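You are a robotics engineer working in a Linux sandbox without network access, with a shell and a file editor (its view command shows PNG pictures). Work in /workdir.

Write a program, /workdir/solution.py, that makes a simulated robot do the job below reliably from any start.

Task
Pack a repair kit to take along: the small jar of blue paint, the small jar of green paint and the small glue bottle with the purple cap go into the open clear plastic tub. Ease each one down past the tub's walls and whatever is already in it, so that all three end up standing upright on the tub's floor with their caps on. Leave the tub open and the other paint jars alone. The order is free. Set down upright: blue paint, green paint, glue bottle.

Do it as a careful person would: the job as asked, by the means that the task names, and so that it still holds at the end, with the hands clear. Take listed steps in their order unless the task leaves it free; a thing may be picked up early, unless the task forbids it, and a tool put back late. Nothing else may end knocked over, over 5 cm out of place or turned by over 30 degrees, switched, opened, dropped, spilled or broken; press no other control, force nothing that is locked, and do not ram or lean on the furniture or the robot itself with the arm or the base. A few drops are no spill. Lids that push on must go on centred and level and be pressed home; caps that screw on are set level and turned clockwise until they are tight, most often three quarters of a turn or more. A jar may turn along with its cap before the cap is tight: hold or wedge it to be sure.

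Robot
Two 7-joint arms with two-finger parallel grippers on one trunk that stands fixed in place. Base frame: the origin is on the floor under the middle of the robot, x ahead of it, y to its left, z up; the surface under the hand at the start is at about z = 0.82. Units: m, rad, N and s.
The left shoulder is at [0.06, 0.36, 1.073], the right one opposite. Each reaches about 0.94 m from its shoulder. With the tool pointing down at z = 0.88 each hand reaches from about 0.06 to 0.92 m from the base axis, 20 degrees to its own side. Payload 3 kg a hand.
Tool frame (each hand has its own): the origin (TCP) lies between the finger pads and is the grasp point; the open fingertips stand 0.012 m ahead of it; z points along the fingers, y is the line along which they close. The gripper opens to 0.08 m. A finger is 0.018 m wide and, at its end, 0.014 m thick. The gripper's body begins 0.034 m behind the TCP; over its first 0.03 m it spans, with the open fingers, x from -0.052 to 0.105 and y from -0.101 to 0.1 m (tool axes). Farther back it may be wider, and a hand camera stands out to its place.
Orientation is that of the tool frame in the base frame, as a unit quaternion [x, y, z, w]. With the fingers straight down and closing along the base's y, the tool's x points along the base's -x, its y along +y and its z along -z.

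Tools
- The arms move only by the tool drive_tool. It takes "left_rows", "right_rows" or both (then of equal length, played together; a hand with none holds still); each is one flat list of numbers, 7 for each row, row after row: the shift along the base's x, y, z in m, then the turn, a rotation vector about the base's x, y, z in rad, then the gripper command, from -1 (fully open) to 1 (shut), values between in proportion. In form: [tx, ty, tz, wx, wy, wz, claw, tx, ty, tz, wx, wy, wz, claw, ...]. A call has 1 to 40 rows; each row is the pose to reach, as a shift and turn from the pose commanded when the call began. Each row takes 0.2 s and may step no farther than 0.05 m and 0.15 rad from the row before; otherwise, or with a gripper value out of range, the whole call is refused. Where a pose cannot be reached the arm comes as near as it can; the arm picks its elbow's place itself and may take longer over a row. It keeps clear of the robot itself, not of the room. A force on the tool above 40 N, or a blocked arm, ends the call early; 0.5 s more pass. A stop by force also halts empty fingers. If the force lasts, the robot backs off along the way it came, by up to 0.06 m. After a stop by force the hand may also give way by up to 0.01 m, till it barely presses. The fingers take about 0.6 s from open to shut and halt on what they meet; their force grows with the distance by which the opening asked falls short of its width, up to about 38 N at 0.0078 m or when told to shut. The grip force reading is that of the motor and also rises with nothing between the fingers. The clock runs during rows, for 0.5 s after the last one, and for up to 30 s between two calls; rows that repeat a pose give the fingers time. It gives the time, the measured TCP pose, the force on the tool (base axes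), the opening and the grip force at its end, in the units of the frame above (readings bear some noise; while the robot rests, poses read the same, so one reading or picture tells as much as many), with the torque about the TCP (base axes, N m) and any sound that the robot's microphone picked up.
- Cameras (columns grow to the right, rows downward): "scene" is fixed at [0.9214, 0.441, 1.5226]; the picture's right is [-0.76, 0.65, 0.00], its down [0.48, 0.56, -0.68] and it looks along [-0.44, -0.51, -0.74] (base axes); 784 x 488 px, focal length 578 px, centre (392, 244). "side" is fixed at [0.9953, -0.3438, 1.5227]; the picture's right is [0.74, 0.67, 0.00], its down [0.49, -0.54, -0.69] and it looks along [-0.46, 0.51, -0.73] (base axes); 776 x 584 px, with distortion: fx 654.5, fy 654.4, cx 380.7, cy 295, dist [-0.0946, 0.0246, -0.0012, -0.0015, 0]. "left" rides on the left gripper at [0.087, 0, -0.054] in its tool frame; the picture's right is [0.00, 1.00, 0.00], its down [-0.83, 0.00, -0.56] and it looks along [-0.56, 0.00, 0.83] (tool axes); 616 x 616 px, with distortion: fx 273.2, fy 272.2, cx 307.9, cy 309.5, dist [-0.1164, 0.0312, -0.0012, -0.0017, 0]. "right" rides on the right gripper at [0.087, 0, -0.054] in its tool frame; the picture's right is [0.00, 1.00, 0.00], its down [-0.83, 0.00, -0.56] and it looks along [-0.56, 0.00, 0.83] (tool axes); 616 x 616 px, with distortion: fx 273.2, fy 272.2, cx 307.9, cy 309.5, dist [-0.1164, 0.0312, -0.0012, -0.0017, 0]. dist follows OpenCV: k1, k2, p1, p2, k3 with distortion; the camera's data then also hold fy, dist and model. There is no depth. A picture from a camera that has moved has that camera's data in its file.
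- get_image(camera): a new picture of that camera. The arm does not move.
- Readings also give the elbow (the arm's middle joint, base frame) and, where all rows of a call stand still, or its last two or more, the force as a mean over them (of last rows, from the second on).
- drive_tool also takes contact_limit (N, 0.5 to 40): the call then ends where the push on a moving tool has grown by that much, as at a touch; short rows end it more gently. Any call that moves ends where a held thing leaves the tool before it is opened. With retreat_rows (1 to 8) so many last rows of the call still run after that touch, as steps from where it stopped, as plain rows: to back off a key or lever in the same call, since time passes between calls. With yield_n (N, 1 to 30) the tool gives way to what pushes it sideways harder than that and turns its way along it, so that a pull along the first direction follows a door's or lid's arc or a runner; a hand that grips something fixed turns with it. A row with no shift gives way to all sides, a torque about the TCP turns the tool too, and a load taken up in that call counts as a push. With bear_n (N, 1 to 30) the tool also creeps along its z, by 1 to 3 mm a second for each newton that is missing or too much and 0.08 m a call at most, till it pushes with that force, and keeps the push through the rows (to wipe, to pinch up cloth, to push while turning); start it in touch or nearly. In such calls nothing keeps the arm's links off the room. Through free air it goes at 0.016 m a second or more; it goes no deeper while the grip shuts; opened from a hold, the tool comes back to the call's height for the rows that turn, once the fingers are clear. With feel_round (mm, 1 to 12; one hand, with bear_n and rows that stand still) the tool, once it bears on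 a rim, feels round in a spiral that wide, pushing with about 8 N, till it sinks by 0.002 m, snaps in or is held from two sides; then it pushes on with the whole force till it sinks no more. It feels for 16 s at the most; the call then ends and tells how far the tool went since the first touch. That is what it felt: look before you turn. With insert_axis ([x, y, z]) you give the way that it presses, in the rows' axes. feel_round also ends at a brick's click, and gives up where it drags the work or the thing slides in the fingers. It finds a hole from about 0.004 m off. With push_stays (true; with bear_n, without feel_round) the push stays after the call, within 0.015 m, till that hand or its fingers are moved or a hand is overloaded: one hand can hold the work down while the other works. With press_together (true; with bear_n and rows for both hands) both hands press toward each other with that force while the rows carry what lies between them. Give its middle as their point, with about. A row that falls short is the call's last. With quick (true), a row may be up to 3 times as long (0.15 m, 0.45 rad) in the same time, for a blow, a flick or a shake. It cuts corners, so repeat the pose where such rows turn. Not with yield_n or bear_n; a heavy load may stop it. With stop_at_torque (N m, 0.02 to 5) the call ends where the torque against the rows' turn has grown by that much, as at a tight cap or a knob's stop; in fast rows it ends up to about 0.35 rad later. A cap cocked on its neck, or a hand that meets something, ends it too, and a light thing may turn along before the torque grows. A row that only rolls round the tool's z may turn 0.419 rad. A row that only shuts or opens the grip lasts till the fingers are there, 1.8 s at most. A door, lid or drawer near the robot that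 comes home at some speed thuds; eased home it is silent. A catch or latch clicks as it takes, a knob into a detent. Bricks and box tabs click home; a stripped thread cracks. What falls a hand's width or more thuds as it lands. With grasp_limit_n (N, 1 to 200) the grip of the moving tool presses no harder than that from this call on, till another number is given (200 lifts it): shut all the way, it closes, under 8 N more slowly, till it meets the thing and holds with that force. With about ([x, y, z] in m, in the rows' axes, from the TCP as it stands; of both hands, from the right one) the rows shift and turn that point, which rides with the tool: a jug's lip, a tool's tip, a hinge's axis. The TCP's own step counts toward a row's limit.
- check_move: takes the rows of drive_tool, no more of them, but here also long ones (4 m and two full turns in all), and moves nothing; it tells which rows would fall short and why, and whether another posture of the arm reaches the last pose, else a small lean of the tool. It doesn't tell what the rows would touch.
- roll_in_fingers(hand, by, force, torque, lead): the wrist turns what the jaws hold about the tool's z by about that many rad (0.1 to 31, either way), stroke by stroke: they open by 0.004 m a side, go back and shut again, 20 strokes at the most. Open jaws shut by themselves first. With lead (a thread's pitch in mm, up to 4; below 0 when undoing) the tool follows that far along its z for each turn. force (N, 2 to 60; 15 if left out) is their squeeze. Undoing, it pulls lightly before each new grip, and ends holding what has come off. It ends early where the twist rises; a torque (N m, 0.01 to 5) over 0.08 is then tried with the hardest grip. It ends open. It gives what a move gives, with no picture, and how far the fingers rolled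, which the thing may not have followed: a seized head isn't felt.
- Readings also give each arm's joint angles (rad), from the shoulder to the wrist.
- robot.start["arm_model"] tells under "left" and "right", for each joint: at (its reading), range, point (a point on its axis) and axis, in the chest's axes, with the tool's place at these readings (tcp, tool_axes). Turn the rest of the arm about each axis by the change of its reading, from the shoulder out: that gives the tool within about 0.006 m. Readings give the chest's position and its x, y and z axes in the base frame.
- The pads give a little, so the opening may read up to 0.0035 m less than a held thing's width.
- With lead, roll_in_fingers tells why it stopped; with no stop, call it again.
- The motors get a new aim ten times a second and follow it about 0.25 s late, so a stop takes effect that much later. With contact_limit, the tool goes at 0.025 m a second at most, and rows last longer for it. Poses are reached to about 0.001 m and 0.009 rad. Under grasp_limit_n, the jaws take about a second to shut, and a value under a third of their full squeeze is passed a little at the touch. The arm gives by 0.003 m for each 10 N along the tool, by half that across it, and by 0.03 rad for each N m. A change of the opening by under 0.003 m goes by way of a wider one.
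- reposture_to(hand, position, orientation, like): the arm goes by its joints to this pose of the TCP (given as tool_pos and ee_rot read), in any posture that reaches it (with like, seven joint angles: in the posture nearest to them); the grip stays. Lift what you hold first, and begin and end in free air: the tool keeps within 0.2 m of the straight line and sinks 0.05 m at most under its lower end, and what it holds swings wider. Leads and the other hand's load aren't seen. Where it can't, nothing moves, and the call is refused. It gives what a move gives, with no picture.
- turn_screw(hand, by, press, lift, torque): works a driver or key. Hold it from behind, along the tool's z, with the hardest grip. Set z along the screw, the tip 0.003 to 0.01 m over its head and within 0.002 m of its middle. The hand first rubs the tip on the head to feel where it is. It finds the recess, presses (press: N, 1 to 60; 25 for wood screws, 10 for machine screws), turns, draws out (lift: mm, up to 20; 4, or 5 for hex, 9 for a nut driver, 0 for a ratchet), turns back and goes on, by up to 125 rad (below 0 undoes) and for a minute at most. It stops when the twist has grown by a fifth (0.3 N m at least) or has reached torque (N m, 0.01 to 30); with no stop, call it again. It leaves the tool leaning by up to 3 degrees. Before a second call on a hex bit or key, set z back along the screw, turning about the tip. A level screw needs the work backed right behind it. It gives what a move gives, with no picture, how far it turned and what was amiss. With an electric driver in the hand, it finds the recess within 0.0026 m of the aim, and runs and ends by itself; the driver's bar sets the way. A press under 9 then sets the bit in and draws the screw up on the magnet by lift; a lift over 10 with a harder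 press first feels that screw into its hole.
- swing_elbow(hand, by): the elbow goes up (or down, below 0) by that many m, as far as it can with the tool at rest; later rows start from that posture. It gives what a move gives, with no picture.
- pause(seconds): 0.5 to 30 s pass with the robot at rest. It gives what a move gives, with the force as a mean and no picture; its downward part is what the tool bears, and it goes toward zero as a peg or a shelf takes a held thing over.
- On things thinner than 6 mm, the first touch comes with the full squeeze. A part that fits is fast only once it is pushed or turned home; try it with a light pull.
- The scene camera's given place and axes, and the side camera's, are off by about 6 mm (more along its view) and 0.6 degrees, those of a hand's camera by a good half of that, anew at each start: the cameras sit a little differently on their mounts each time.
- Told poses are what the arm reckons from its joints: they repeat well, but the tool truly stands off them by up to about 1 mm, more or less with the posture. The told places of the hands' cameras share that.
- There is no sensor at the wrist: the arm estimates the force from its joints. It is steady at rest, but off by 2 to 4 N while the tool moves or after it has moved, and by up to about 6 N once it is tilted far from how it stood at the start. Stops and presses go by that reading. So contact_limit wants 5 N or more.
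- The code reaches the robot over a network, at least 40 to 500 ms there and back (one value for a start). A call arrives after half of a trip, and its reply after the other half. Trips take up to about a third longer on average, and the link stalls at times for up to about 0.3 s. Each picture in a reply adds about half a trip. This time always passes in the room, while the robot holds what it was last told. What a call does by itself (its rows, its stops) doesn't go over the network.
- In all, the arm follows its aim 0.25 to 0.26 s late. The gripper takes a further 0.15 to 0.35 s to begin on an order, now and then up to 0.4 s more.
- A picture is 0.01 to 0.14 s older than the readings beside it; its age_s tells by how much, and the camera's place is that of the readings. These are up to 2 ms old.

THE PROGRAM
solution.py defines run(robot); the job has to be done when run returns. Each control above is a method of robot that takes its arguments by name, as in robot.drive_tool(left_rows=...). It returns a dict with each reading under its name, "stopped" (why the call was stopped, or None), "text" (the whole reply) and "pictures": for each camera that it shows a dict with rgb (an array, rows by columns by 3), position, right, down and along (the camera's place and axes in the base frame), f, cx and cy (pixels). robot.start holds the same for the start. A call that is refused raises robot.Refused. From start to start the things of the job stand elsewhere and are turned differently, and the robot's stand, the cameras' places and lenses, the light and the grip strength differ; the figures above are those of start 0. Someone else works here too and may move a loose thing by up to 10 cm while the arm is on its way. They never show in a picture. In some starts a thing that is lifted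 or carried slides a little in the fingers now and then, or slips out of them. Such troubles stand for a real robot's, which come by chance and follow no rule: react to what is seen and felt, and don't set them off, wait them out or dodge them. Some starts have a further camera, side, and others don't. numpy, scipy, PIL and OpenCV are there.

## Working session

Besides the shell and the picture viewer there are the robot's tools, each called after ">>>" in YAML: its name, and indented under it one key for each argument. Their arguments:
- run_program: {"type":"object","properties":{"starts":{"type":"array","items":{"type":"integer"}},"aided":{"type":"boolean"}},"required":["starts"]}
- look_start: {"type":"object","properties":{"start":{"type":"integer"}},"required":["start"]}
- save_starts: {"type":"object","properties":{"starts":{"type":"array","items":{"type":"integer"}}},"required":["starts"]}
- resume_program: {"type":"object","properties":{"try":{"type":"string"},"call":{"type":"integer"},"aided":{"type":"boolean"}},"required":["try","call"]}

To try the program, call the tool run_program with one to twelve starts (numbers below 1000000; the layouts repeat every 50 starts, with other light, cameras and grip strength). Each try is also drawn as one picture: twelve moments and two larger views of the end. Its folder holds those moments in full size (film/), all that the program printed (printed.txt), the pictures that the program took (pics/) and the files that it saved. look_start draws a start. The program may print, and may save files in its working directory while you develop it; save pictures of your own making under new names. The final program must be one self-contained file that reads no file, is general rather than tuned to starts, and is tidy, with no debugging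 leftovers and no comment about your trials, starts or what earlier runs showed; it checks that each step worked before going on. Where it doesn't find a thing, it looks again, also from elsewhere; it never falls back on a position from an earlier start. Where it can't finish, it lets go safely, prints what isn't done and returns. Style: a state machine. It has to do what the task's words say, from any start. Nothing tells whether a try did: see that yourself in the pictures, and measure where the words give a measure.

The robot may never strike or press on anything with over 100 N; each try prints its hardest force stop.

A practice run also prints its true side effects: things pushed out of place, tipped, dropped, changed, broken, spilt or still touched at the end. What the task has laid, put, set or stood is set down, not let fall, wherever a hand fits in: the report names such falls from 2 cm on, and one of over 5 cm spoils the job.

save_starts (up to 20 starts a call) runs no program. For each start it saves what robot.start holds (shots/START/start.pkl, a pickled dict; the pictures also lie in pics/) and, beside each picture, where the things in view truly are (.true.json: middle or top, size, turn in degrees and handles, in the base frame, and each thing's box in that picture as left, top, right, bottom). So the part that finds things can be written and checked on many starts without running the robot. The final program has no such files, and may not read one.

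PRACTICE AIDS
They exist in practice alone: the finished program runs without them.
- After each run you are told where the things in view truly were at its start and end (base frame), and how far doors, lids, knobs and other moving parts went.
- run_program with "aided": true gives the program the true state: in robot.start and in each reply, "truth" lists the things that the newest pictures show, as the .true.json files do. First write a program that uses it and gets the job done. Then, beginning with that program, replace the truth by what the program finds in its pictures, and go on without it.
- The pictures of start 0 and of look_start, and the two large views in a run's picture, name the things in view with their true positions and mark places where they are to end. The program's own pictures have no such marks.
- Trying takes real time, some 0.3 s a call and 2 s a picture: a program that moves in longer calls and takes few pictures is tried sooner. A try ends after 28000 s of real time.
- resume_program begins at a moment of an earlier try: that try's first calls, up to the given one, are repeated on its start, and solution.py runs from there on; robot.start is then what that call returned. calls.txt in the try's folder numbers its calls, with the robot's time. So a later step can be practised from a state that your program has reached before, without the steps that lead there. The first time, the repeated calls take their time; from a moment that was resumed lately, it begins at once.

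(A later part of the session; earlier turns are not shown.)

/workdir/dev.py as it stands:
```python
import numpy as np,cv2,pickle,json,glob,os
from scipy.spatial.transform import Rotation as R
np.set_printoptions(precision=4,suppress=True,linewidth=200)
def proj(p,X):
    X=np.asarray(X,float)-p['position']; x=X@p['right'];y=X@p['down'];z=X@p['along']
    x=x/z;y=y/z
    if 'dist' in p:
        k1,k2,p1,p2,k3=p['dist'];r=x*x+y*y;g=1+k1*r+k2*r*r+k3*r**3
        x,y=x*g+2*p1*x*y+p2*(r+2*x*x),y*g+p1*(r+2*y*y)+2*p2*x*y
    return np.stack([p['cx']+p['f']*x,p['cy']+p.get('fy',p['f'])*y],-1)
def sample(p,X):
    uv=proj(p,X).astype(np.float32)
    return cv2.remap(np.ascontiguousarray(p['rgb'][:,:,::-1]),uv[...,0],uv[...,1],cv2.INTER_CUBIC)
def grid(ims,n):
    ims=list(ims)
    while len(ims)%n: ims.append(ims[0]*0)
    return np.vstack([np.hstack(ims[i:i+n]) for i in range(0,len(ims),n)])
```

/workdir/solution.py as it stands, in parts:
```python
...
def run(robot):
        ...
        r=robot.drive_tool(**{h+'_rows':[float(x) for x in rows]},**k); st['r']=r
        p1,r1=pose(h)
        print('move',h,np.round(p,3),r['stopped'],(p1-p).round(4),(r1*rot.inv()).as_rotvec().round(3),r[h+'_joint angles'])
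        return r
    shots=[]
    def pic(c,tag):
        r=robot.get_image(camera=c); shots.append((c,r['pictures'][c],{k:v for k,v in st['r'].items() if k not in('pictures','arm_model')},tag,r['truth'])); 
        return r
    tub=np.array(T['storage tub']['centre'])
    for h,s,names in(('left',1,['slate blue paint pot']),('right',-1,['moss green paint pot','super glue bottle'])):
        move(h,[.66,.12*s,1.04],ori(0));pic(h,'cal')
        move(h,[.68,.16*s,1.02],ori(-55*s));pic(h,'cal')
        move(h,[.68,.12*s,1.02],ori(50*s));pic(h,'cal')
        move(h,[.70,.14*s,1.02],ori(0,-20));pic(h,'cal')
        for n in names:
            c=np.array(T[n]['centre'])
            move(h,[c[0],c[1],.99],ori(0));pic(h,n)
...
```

View /workdir/v/a.png

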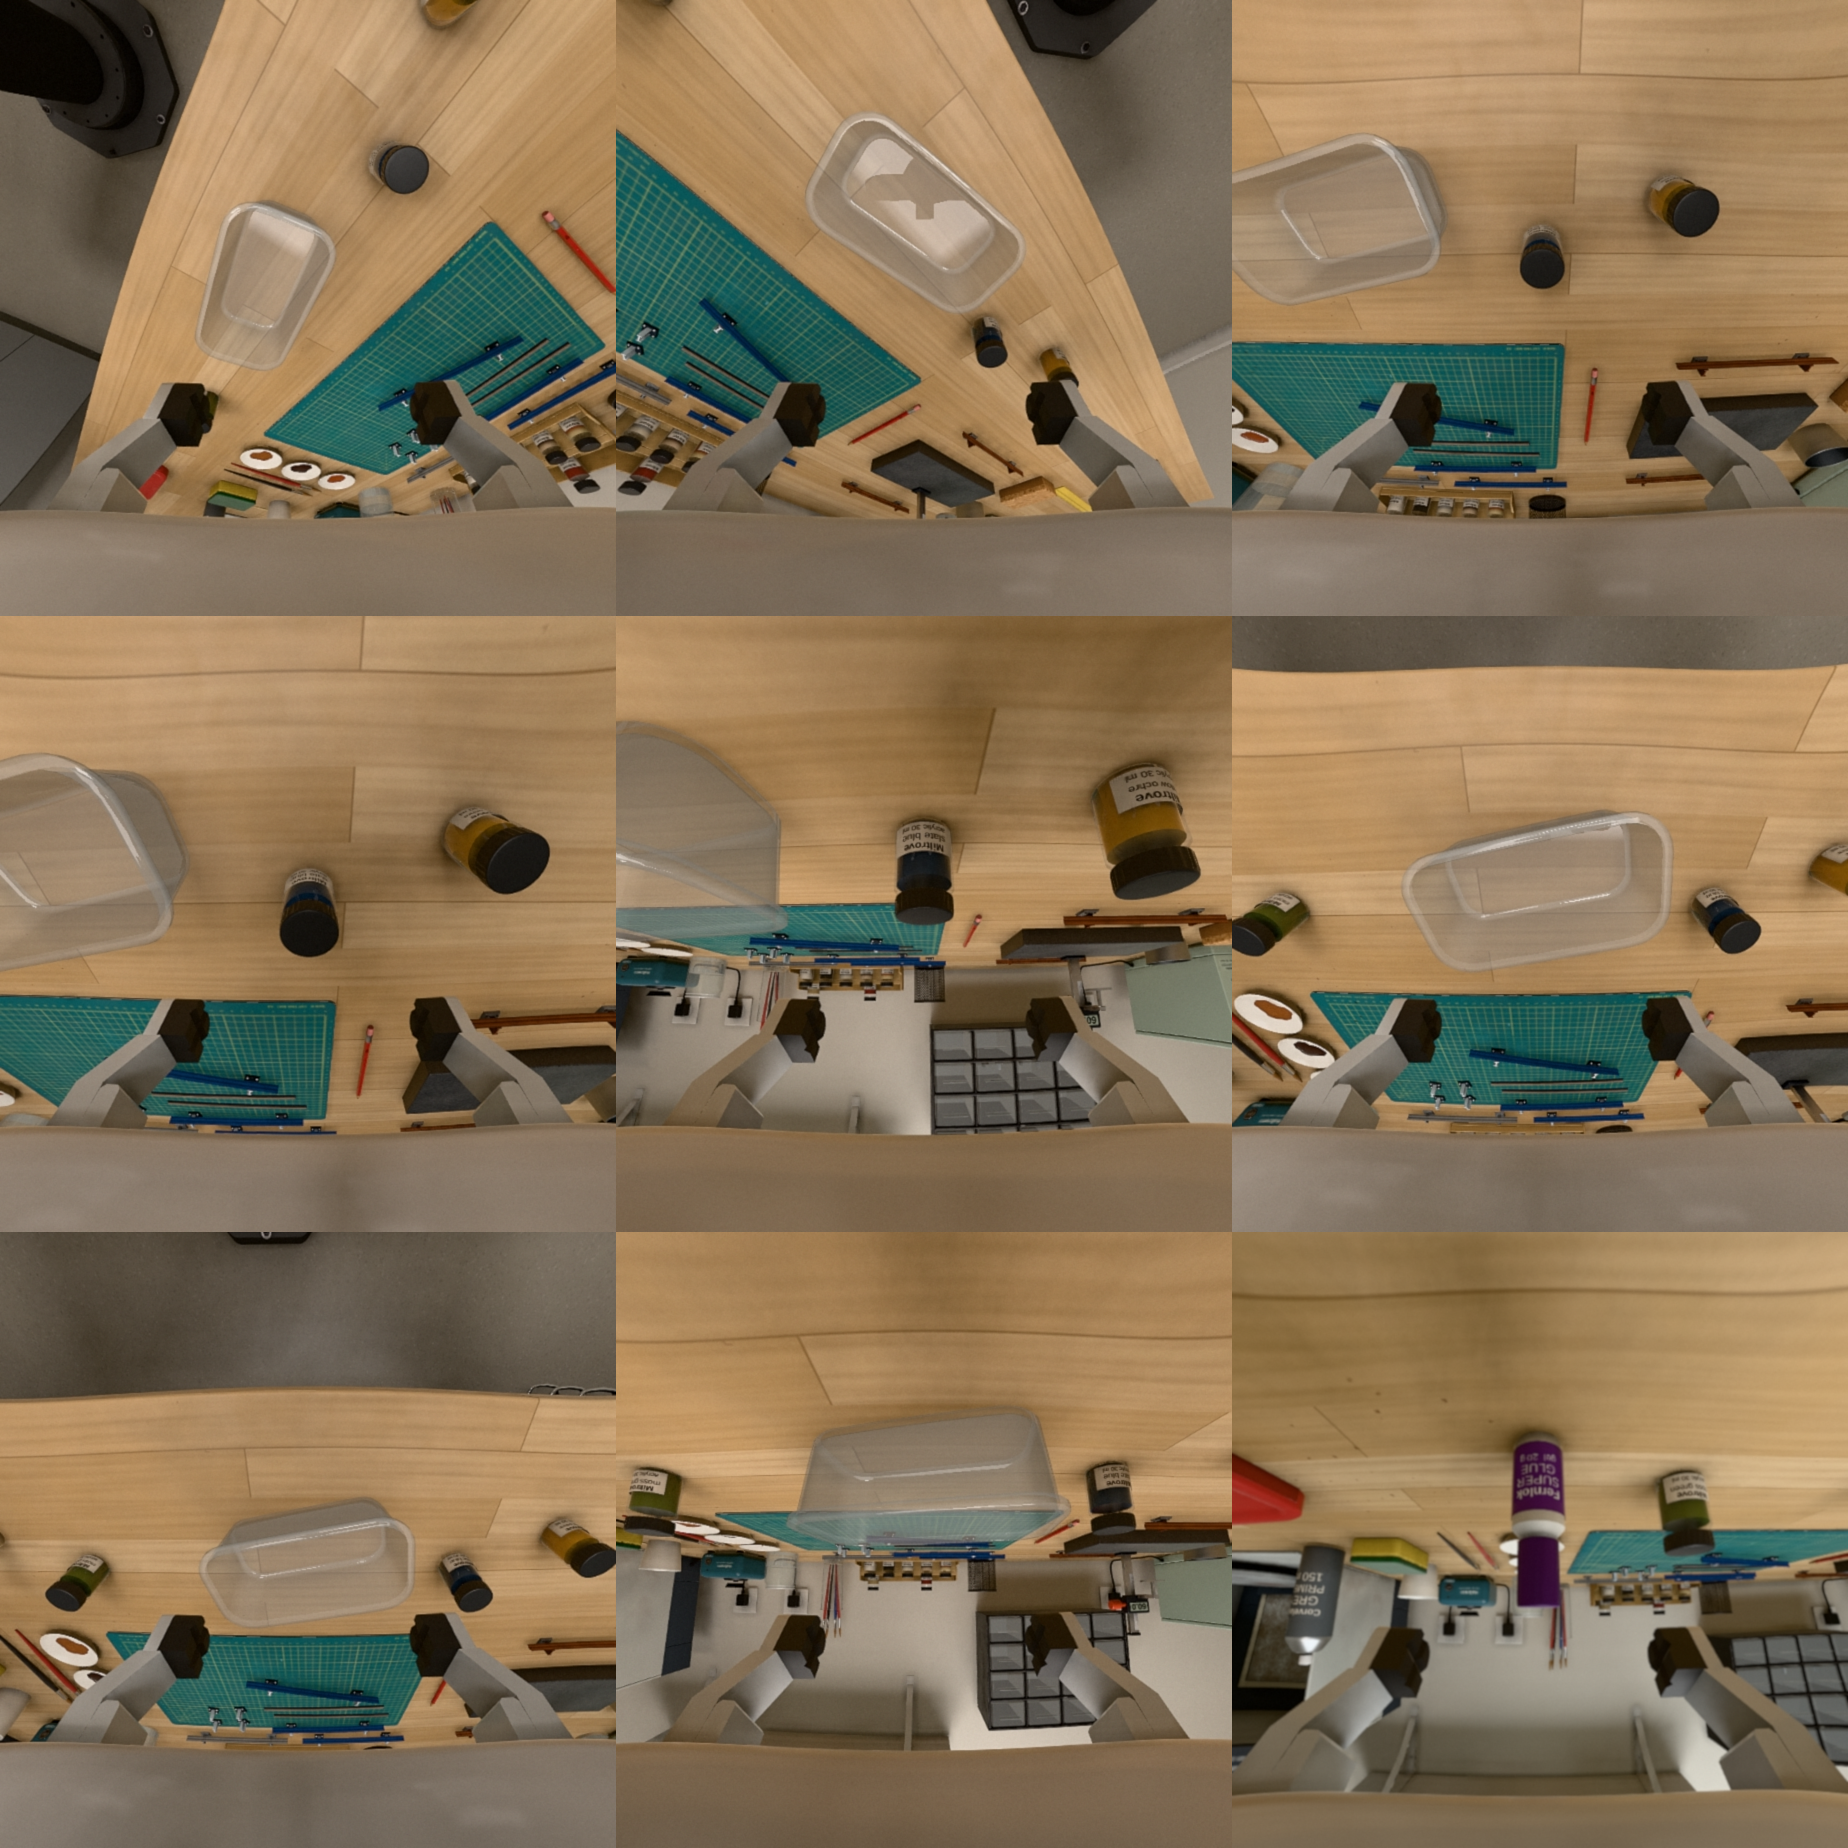

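```bash
cd /workdir; mkdir -p src; cat > src/a_head.py <<'E'
"""Pack the blue paint, the green paint and the glue bottle upright into the clear tub."""
import itertools
from dataclasses import dataclass

import cv2
import numpy as np
from scipy.optimize import least_squares, minimize
from scipy.spatial.transform import Rotation

BENCH_Z = 0.82
UP = np.array([0.0, 0.0, 1.0])
E
cat > src/b_camera.py <<'E'


# ---------------------------------------------------------------- cameras

class View:
    """One picture with its camera model; `mount` corrects the told camera pose in the camera's own axes."""

    def __init__(self, picture, mount=None, blind=None):
        self.picture = picture
        self.rgb = np.ascontiguousarray(picture["rgb"]).astype(np.float32)
        self.focal = np.array([picture["f"], picture.get("fy", picture["f"])])
        self.centre = np.array([picture["cx"], picture["cy"]])
        self.dist = np.array(picture.get("dist", np.zeros(5)), float)
        self.free = np.ones(self.rgb.shape[:2], np.float32) if blind is None else 1.0 - blind.astype(np.float32)
        self.set_mount(np.zeros(6) if mount is None else mount)

    def set_mount(self, mount):
        told = np.stack([self.picture[k] for k in ("right", "down", "along")], axis=1)
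        self.origin = np.asarray(self.picture["position"]) + told @ mount[:3]
        self.axes = told @ Rotation.from_rotvec(mount[3:]).as_matrix()

    def project(self, points):
        """Pixels of points in the base frame; those far outside the field of view land off the picture."""
        local = (np.asarray(points) - self.origin) @ self.axes
        depth = np.maximum(local[..., 2], 1e-4)
        x, y = local[..., 0] / depth, local[..., 1] / depth
        k1, k2, p1, p2, k3 = self.dist
        r2 = np.minimum(x * x + y * y, 4.0)
        gain = 1 + r2 * (k1 + r2 * (k2 + r2 * k3))
        x, y = np.clip(x, -4, 4), np.clip(y, -4, 4)
        bent = np.stack([x * gain + 2 * p1 * x * y + p2 * (r2 + 2 * x * x),
                         y * gain + p1 * (r2 + 2 * y * y) + 2 * p2 * x * y], axis=-1)
        return np.where(local[..., 2:] > 1e-3, self.centre + self.focal * bent, -1e3)

    def rays(self, pixels):
        matrix = np.array([[self.focal[0], 0, self.centre[0]], [0, self.focal[1], self.centre[1]], [0, 0, 1]])
        flat = cv2.undistortPointsIter(np.asarray(pixels, float).reshape(-1, 1, 2), matrix, self.dist, None, None,
                                       (cv2.TERM_CRITERIA_COUNT, 20, 0))[:, 0]
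        return np.c_[flat, np.ones(len(flat))] @ self.axes.T

    def on_level(self, pixels, z):
        """Where the rays through these pixels meet the level plane at height z."""
        rays = self.rays(pixels)
        return self.origin + rays * ((z - self.origin[2]) / np.minimum(rays[:, 2:], -1e-3))

    def sample(self, image, points):
        """Values of `image` at the points (an array of rows by columns by 3), and how much each is in view."""
        pixels = self.project(points).astype(np.float32)
        values = cv2.remap(image, pixels, None, cv2.INTER_LINEAR, borderMode=cv2.BORDER_REPLICATE)
        return values, cv2.remap(self.free, pixels, None, cv2.INTER_LINEAR, borderValue=0)


def level_grid(x_range, y_range, z, step):
    x, y = np.meshgrid(np.arange(*x_range, step), np.arange(*y_range, step), indexing="ij")
    return np.stack([x, y, np.full_like(x, z)], axis=-1)


def blur(image, sigma):
    return cv2.GaussianBlur(image, (0, 0), sigma)


def chroma(rgb):
    """Red over green and blue over green, as logarithms."""
    log = np.log(rgb + 6.0)
    return np.stack([log[..., 0] - log[..., 1], log[..., 2] - log[..., 1]], axis=-1)


def hand_mask(shape, gap):
    """The part of a hand camera's picture that the gripper's own body and fingers may cover."""
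    mask = np.zeros(shape[:2], np.uint8)
    mask[490:] = 1
    inner = 2600 * gap / 2 - 22
    for side in (-1, 1):
        outline = np.array([[inner, 365], [inner + 100, 365], [inner + 240, 495], [inner + 20, 495], [inner, 470]])
        cv2.fillPoly(mask, [np.int32(outline * [side, 1] + [shape[1] / 2, 0])], 1)
    return mask


def wood_colour(view):
    """The bench's chroma and brightness in this picture: the commonest warm colour on the bench's front strip."""
    values, seen = view.sample(view.rgb, level_grid((0.55, 0.95), (-0.5, 0.5), BENCH_Z, 0.004))
    values = values[seen > 0.99]
    tint = chroma(values)
    warm = (tint[:, 0] - tint[:, 1] > 0.3) & (values[:, 1] > 50)
    if warm.sum() < 50:
        return np.array([0.25, -0.42]), 150.0
    return np.median(tint[warm], axis=0), float(np.median(values[warm, 1]))


def bench_texture(view, grid):
    """The wood grain on the grid, and where bare wood is seen."""
    tint, light = wood_colour(view)
    values, seen = view.sample(view.rgb, grid)
    smooth = blur(values, 1.5)
    bare = (np.linalg.norm(chroma(smooth) - tint, axis=-1) < 0.11) & (smooth[..., 1] > 0.55 * light) & (seen > 0.99)
    bare &= np.linalg.norm(grid - view.origin, axis=-1) < 1.9 * (view.origin[2] - BENCH_Z)
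    grey = np.log(values.sum(axis=-1) + 10)
    return np.clip(blur(grey, 1.0) - blur(grey, 5.0), -0.06, 0.06), bare


def match_patches(first, second, reach, half=20):
    """Patches of bare wood found in both textures: cell in the first, cell in the second, 2x2 weight."""
    (grain_a, bare_a), (grain_b, bare_b) = first, second
    usable = cv2.erode((bare_a & bare_b).astype(np.uint8), np.ones((2 * half + 7,) * 2, np.uint8), borderValue=0)
    edge = half + reach
    for i in range(edge, usable.shape[0] - edge - 1, 14):
        for j in range(edge, usable.shape[1] - edge - 1, 14):
            if not usable[i, j]:
                continue
            score = cv2.matchTemplate(grain_b[i - edge:i + edge + 1, j - edge:j + edge + 1],
                                      grain_a[i - half:i + half + 1, j - half:j + half + 1], cv2.TM_CCOEFF_NORMED)
            a, b = np.unravel_index(score.argmax(), score.shape)
            if score[a, b] < 0.6 or min(a, b) == 0 or max(a, b) == 2 * reach:
                continue
            s = score[a - 1:a + 2, b - 1:b + 2].astype(float)
            mixed = (s[2, 2] + s[0, 0] - s[2, 0] - s[0, 2]) / 4
            curve = -np.array([[s[2, 1] + s[0, 1] - 2 * s[1, 1], mixed], [mixed, s[1, 2] + s[1, 0] - 2 * s[1, 1]]])
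            size, turn = np.linalg.eigh(curve)
            if size[0] < 1e-4:
                continue
            shift = np.array([a, b]) - reach + np.linalg.solve(curve, [s[2, 1] - s[0, 1], s[1, 2] - s[1, 0]]) / 2
            weight = np.where(size > 0.015, np.sqrt(np.minimum(size, 0.15) / 0.15), 0.0)
            yield np.array([i, j], float), np.array([i, j]) + shift, weight[:, None] * turn.T


def calibrate_mount(views):
    """The mount correction under which the bench's grain lies at the same place in all views of one hand."""
    step = 0.001
    middle = np.mean([view.origin for view in views], axis=0)
    grid = level_grid((0.45, 1.0), (middle[1] - 0.35, middle[1] + 0.35), BENCH_Z, step)
    spread = np.array([0.003] * 3 + [0.006] * 3)
    mount, count, error = np.zeros(6), 0, np.inf
    for reach in (14, 6, 4):
        textures = [bench_texture(view, grid) for view in views]
        links = []
        for a, b in itertools.combinations(range(len(views)), 2):
            found = list(match_patches(textures[a], textures[b], reach))
            if found:
                cells_a, cells_b, weights = map(np.array, zip(*found))
                pixels = [views[k].project(grid[0, 0] + step * np.c_[cells, np.zeros(len(cells))])
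                          for k, cells in ((a, cells_a), (b, cells_b))]
                links.append((a, b, *pixels, weights))
        if not links:
            break

        def misfit(scaled):
            for view in views:
                view.set_mount(scaled * spread)
            gaps = [np.einsum("nij,nj->ni", w, (views[a].on_level(pa, BENCH_Z) - views[b].on_level(pb, BENCH_Z))[:, :2])
                    for a, b, pa, pb, w in links]
            return np.r_[np.concatenate(gaps).ravel() / (reach * 1e-4), scaled]

        fit = least_squares(misfit, mount / spread, loss="soft_l1")
        mount = fit.x * spread
        gaps = np.abs(misfit(fit.x)[:-6]) * reach * 1e-4
        count, error = len(gaps) // 2, float(np.median(gaps[gaps > 0]))
    return mount, count, error
E
cat > lib.py <<'E'
import glob
from dev import *
for f in sorted(glob.glob('/workdir/src/[a-d]_*.py')): exec(compile(open(f).read(),f,'exec'))
E
cat > t_cal.py <<'E'
from lib import *
import time
out={}
for s in (0,1,12):
  S=pickle.load(open(f'/workdir/runs/004_start{s}/shots.pkl','rb'))
  for h in('left','right'):
    for mode in('told','tool'):
      for sel in ('cal3','cal','all'):
        V=[]
        for c,p,st,tag,tr in S:
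            if c!=h or (sel!='all' and tag!='cal') or 'side' in tag: continue
            p=dict(p)
            if mode=='tool':
                Rt=R.from_quat(st[c+'_ee_rot']).as_matrix()
                p['position']=st[c+'_tool_pos']+Rt@[.0867,0,-.0537];p['right']=Rt@[0,1,0];p['along']=Rt@[-.5624,0,.8269];p['down']=Rt@[-.8269,0,-.5624]
            V.append(View(p,blind=hand_mask(p['rgb'].shape,.08)))
        if sel=='cal3': V=V[:3]
        t=time.time();m,n,e=calibrate_mount(V)
        print(s,h,mode,sel,(m[:3]*1000).round(1),np.degrees(m[3:]).round(2),n,round(e*1000,3),round(time.time()-t,1))
        out[s,h,mode,sel]=m
pickle.dump(out,open('cal004.pkl','wb'))
E
python3 t_cal.py
```

```text
0 left told cal3 [-0.8  1.5  2.5] [-0.2  0.1 -0. ] 398 0.148 1.1
0 left told cal [-0.2  2.2 -2.8] [-0.21 -0.1   0.27] 837 0.139 1.7
0 left told all [ 0.6  1.7 -0.3] [-0.25 -0.29  0.33] 3807 0.188 6.6
0 left tool cal3 [0.3 0.6 3.2] [-0.34 -0.33  0.91] 384 0.11 1.0
0 left tool cal [ 1.3  1.9 -5. ] [-0.39 -0.51  0.79] 853 0.254 1.8
0 left tool all [-0.3  0.8 -0.7] [-0.45 -0.17  0.63] 3763 0.295 6.8
0 right told cal3 [ 1.7  0.1 10.1] [-0.24 -0.33  0.54] 482 0.061 1.2
0 right told cal [ 0.9 -0.1  9.2] [-0.26 -0.1   0.23] 1017 0.066 2.0
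0 right told all [1.4 0.4 8.9] [-0.19 -0.18  0.13] 3047 0.098 5.1
0 right tool cal3 [-0.3 -2.3 15.3] [-0.5   0.23 -0.18] 472 0.114 1.1
0 right tool cal [ 0.3 -1.   9.4] [-0.49  0.05  0.13] 1024 0.121 1.9
0 right tool all [ 1.  -0.3  9.3] [-0.38 -0.08  0.08] 3129 0.126 5.1
1 left told cal3 [-3.8 -2.8 -4. ] [-0.08  0.27  0.01] 386 0.11 0.9
1 left told cal [-3.5 -2.5 -5.8] [-0.08  0.2   0.08] 766 0.106 1.7
1 left told all [-3.6 -2.6 -4.6] [-0.08  0.25 -0.05] 4530 0.138 8.1
1 left tool cal3 [ -4.5  -1.8 -12.3] [-0.23  0.46 -0.51] 404 0.116 1.1
1 left tool cal [-4.5 -3.2 -3.2] [-0.2   0.5  -0.53] 729 0.132 1.7
1 left tool all [-3.4 -2.9 -4.6] [-0.14  0.18 -0.  ] 4499 0.159 8.5
1 right told cal3 [ 0.9 -0.2  2.4] [-0.01  0.96 -0.37] 604 0.075 1.3
1 right told cal [1.8 0.2 1.3] [-0.02  0.7   0.02] 1094 0.085 2.1
1 right told all [2.  0.8 1.5] [0.06 0.65 0.11] 4231 0.101 6.0
1 right tool cal3 [ 4.9 -0.1 -1.3] [-0.1   0.    1.14] 601 0.081 1.2
1 right tool cal [ 2.2 -0.7 -2. ] [-0.08  0.78 -0.  ] 1131 0.149 2.1
1 right tool all [ 2.5 -0.3  1.9] [0.01 0.65 0.18] 4200 0.207 6.2
12 left told cal3 [2.1 3.1 0.6] [0.25 0.26 0.08] 551 0.044 1.0
12 left told cal [ 3.3  3.4 -2.3] [ 0.25 -0.05  0.38] 1276 0.082 1.9
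12 left told all [ 3.4  3.4 -1.1] [ 0.27 -0.07  0.43] 5096 0.096 7.7
12 left tool cal3 [ 4.2  2.7 -1.1] [ 0.04 -0.37  1.39] 559 0.084 1.1
12 left tool cal [3.2 2.8 0.7] [ 0.06 -0.05  0.74] 1261 0.137 2.0
12 left tool all [ 3.3  3.1 -1.1] [ 0.08 -0.03  0.61] 4990 0.207 7.5
12 right told cal3 [-0.3 -0.2  2. ] [-0.25  0.14  0.2 ] 276 0.07 0.9
12 right told cal [ 0.2  0.5 -3.7] [-0.29  0.02  0.35] 673 0.091 1.5
12 right told all [ 0.4  1.1 -3.5] [-0.19 -0.08  0.51] 1967 0.099 4.0
12 right tool cal3 [-1.  -0.6 -3.2] [-0.44  0.39 -0.28] 272 0.114 1.0
12 right tool cal [-0.3 -0.8 -2.2] [-0.44  0.26 -0.25] 618 0.125 1.7
12 right tool all [ 0.9  0.5 -2.3] [-0.26 -0.11  0.36] 1921 0.198 4.3
```

```bash
cd /workdir
cat > t2.py <<'E'
from lib import *
M=pickle.load(open('cal004.pkl','rb'))
out=[]
def draw(im,a0,b0,st):
    im=np.clip((im-60)*1.5,0,255).astype(np.uint8)[:,:,::-1].copy()
    for v in np.arange(-.1,.1,.01):
        x=int(round((v-a0)/st));y=int(round((v-b0)/st))
        for w in np.arange(-.1,.1,.01):
            cv2.circle(im,(x,int(round((w-b0)/st))),1,(255,0,0),-1)
        cv2.putText(im,'%d'%round(v*1000),(x,12),0,.35,(0,0,255));cv2.putText(im,'%d'%round(v*1000),(0,y),0,.35,(0,0,255))
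    return im
for s,i,z in ((0,2,.881),(0,8,.881),(12,8,.881),(1,9,.881),(0,8,.824),(0,2,.824)):
    S=pickle.load(open(f'/workdir/runs/004_start{s}/shots.pkl','rb'))
    c,p,st,tag,tr=S[i];T={t['name']:t for t in tr}['storage tub']
    v=View(p,M[s,c,'told','all']);y=np.radians(T['yaw'])
    a,b=np.meshgrid(np.arange(-.095,.095,.0002),np.arange(-.058,.058,.0002))
    X=np.stack([T['centre'][0]+a*np.cos(y)-b*np.sin(y),T['centre'][1]+a*np.sin(y)+b*np.cos(y),0*a+z],-1)
    out.append(draw(v.sample(v.rgb,X)[0],-.095,-.058,.0002))
cv2.imwrite('v/a.png',grid(out,2))
E
python3 t2.py
```

```text
(no output)
```

View /workdir/v/a.png

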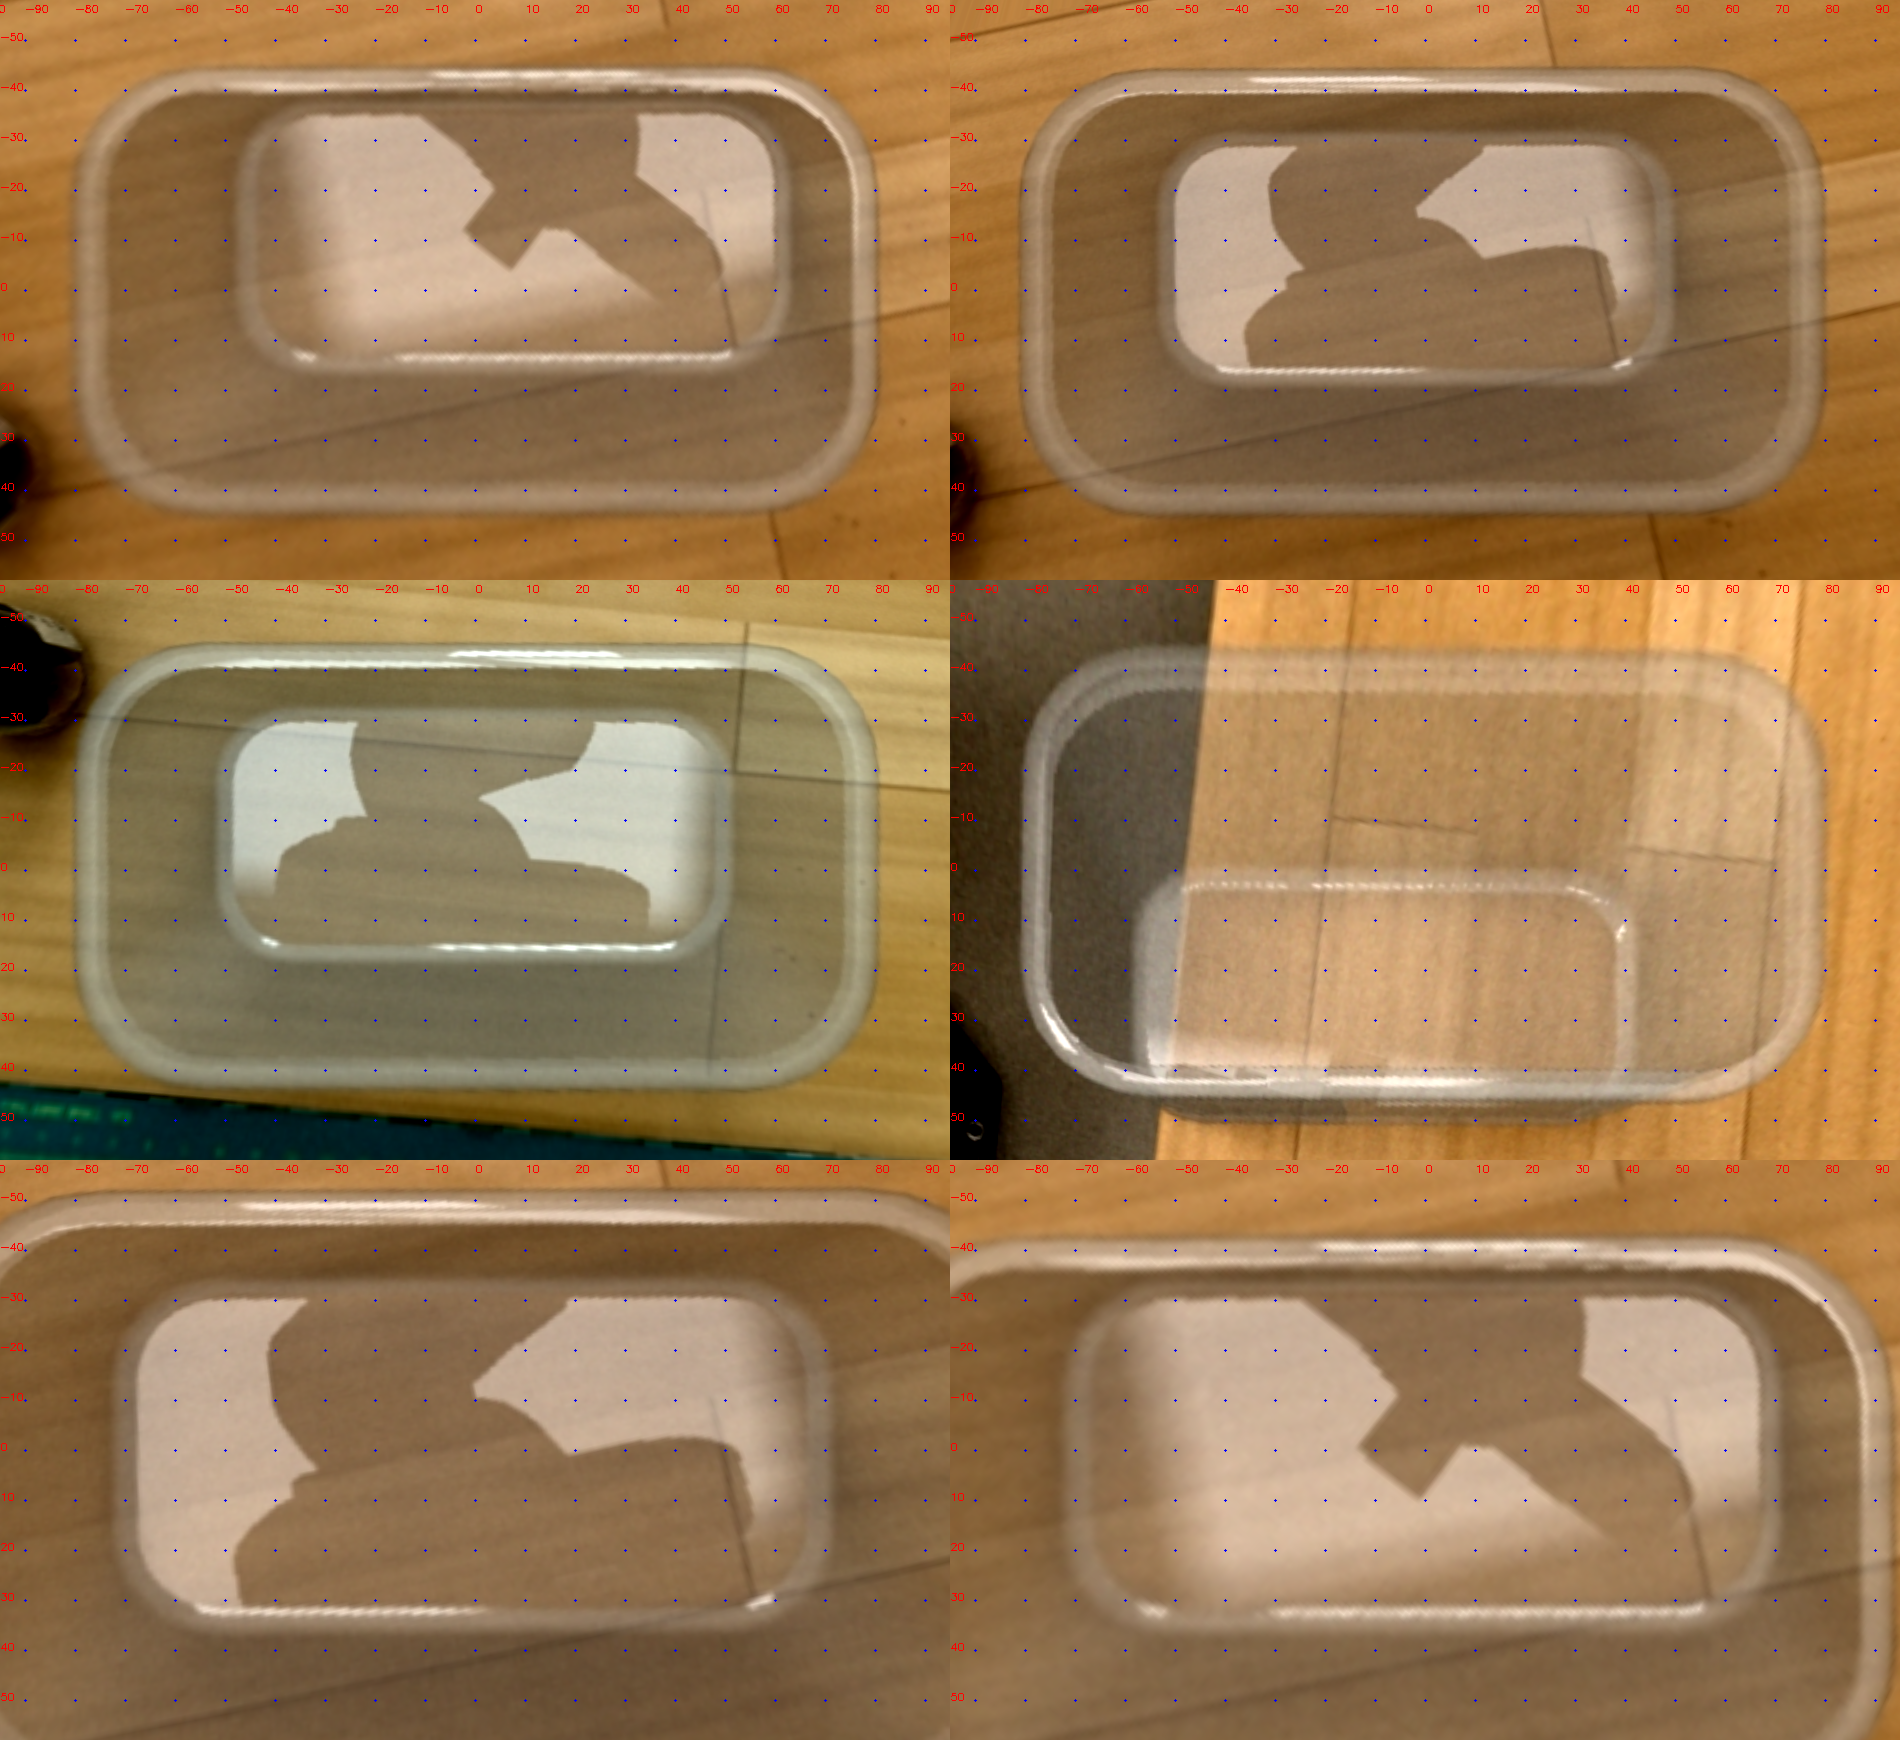

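```bash
cd /workdir
cat > solution.py <<'E'
import numpy as np, time, pickle
from scipy.spatial.transform import Rotation as R
DOWN=R.from_quat([0,1,0,0])
def ori(yaw,lean=0): return R.from_rotvec([0,0,np.radians(yaw)])*R.from_rotvec([0,-np.radians(lean),0])*DOWN
def run(robot):
    st={'r':robot.start}
    T={t['name']:t for t in robot.start['truth']}
    def pose(h):
        r=st['r']; return np.array(r[h+'_tool_pos']),R.from_quat(r[h+'_ee_rot'])
    def move(h,p,rot,g=-1,**k):
        p0,r0=pose(h); d=np.array(p)-p0; w=(rot*r0.inv()).as_rotvec()
        n=int(max(1,np.ceil(np.linalg.norm(d)/.03),np.ceil(np.linalg.norm(w)/.14)))
        rows=[]
        for i in range(1,n+1): rows+=list(d*i/n)+list(w*i/n)+[g]
        rows+=rows[-7:]
        r=robot.drive_tool(**{h+'_rows':[float(x) for x in rows]},**k); st['r']=r
        return r
    def G(gap): return 1-gap/.04
    def tubnow():
        r=robot.get_image(camera='scene'); t={t['name']:t for t in r['truth']}['storage tub']; return np.array(t['centre']),t['yaw'],t['tilt']
    h='left'
    tub,yaw,_=tubnow()
    move(h,[tub[0],tub[1],.95],ori(yaw),G(.02))
    for depth in (4,10,16,22,30,40):
        tub,yaw,_=tubnow()
        z=.881-depth/1000+.012
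        move(h,[tub[0],tub[1],z],ori(yaw),G(.02))
        out=[]
        for gap in np.arange(.028,.062,.004):
            r=robot.drive_tool(left_rows=[0,0,0,0,0,0,float(G(gap))]*3);st['r']=r
            out.append((round(gap*1000),round(r['left_finger_gap']*1000,1),r['left_grip_force']))
            if gap-r['left_finger_gap']>.0015: break
        print(depth,r['left_tool_pos'],out[-3:],tubnow())
        r=robot.drive_tool(left_rows=[0,0,0,0,0,0,float(G(.02))]*3);st['r']=r
    move(h,[tub[0],tub[1],.95],ori(yaw),G(.02))
E
```

```text
(no output)
```

>>> run_program:
  starts: [1]
  aided: true

```text
start 1: the program ran to its end; ended at 61 s after 57 calls; force stops 0; side effects: none; picture: runs/005_start1/film.png
truly, at the start (base frame, m): slate blue paint pot middle [0.8, 0.25, 0.845], turned -90.0 degrees; carry box top [0.701, 0.102, 0.824], turned -6.0 degrees; moss green paint pot middle [0.8, -0.13, 0.845], turned -90.0 degrees; super glue bottle middle [0.76, -0.23, 0.862], turned -90.0 degrees; super glue cap middle [0.76, -0.23, 0.892], turned -90.0 degrees; moss green pot lid middle [0.8, -0.13, 0.868], turned -90.0 degrees; storage tub middle [0.701, 0.102, 0.85], turned -6.0 degrees; yellow ochre pot lid middle [0.76, 0.35, 0.868], turned -90.0 degrees; slate blue pot lid middle [0.8, 0.25, 0.868], turned -90.0 degrees; yellow ochre paint pot middle [0.76, 0.35, 0.845], turned -90.0 degrees; lid middle [0.78, -0.5, 0.833], turned -90.0 degrees
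truly, at the end (base frame, m): slate blue paint pot middle [0.8, 0.25, 0.845], turned -90.0 degrees; carry box top [0.701, 0.102, 0.824], turned -5.0 degrees; moss green paint pot middle [0.8, -0.13, 0.845], turned -90.0 degrees; super glue bottle middle [0.76, -0.23, 0.862], turned -90.0 degrees; storage tub middle [0.701, 0.102, 0.85], turned -5.0 degrees; slate blue pot lid middle [0.8, 0.25, 0.868], turned -90.0 degrees; moss green pot lid middle [0.8, -0.13, 0.868], turned -90.0 degrees; yellow ochre pot lid middle [0.76, 0.35, 0.868], turned -90.0 degrees; yellow ochre paint pot middle [0.76, 0.35, 0.845], turned -90.0 degrees; super glue cap middle [0.76, -0.23, 0.892], turned -90.0 degrees; glued barrier post middle [1.03, 0.041, 0.832], turned -100.0 degrees; glued barrier rail middle [1.04, 0.109, 0.836], turned -106.0 degrees; cutting mat middle [1.065, 0.05, 0.821], turned -90.0 degrees; glued barrier post middle [1.066, 0.175, 0.832], turned -106.0 degrees; pencil middle [1.04, 0.315, 0.824], turned 2.0 degrees; barrier rail middle [1.122, 0.125, 0.825], turned -89.0 degrees
4 [0.701, 0.1019, 0.8892] [(44, 44.4, 0.3), (48, 47.7, 0.1), (52, 49.2, 0.1)] (array([0.701, 0.102, 0.85 ]), -6.0, 0)
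10 [0.7013, 0.1023, 0.8831] [(44, 44.0, 0.1), (48, 47.0, 0.2), (52, 48.5, 0.0)] (array([0.701, 0.102, 0.85 ]), -5.0, 0)
16 [0.7008, 0.1017, 0.8764] [(44, 44.4, 0.2), (48, 46.6, 0.1), (52, 48.1, 0.1)] (array([0.701, 0.102, 0.85 ]), -5.0, 0)
22 [0.7011, 0.1019, 0.8716] [(36, 36.3, 0.0), (40, 40.0, 0.0), (44, 41.4, 0.0)] (array([0.701, 0.102, 0.85 ]), -5.0, 0)
30 [0.701, 0.1018, 0.8633] [(28, 28.1, 0.1), (32, 31.8, 0.1), (36, 31.8, 0.0)] (array([0.701, 0.102, 0.85 ]), -5.0, 0)
40 [0.7008, 0.1023, 0.8533] [(28, 25.5, 0.1)] (array([0.701, 0.102, 0.851]), -5.0, 1)
```

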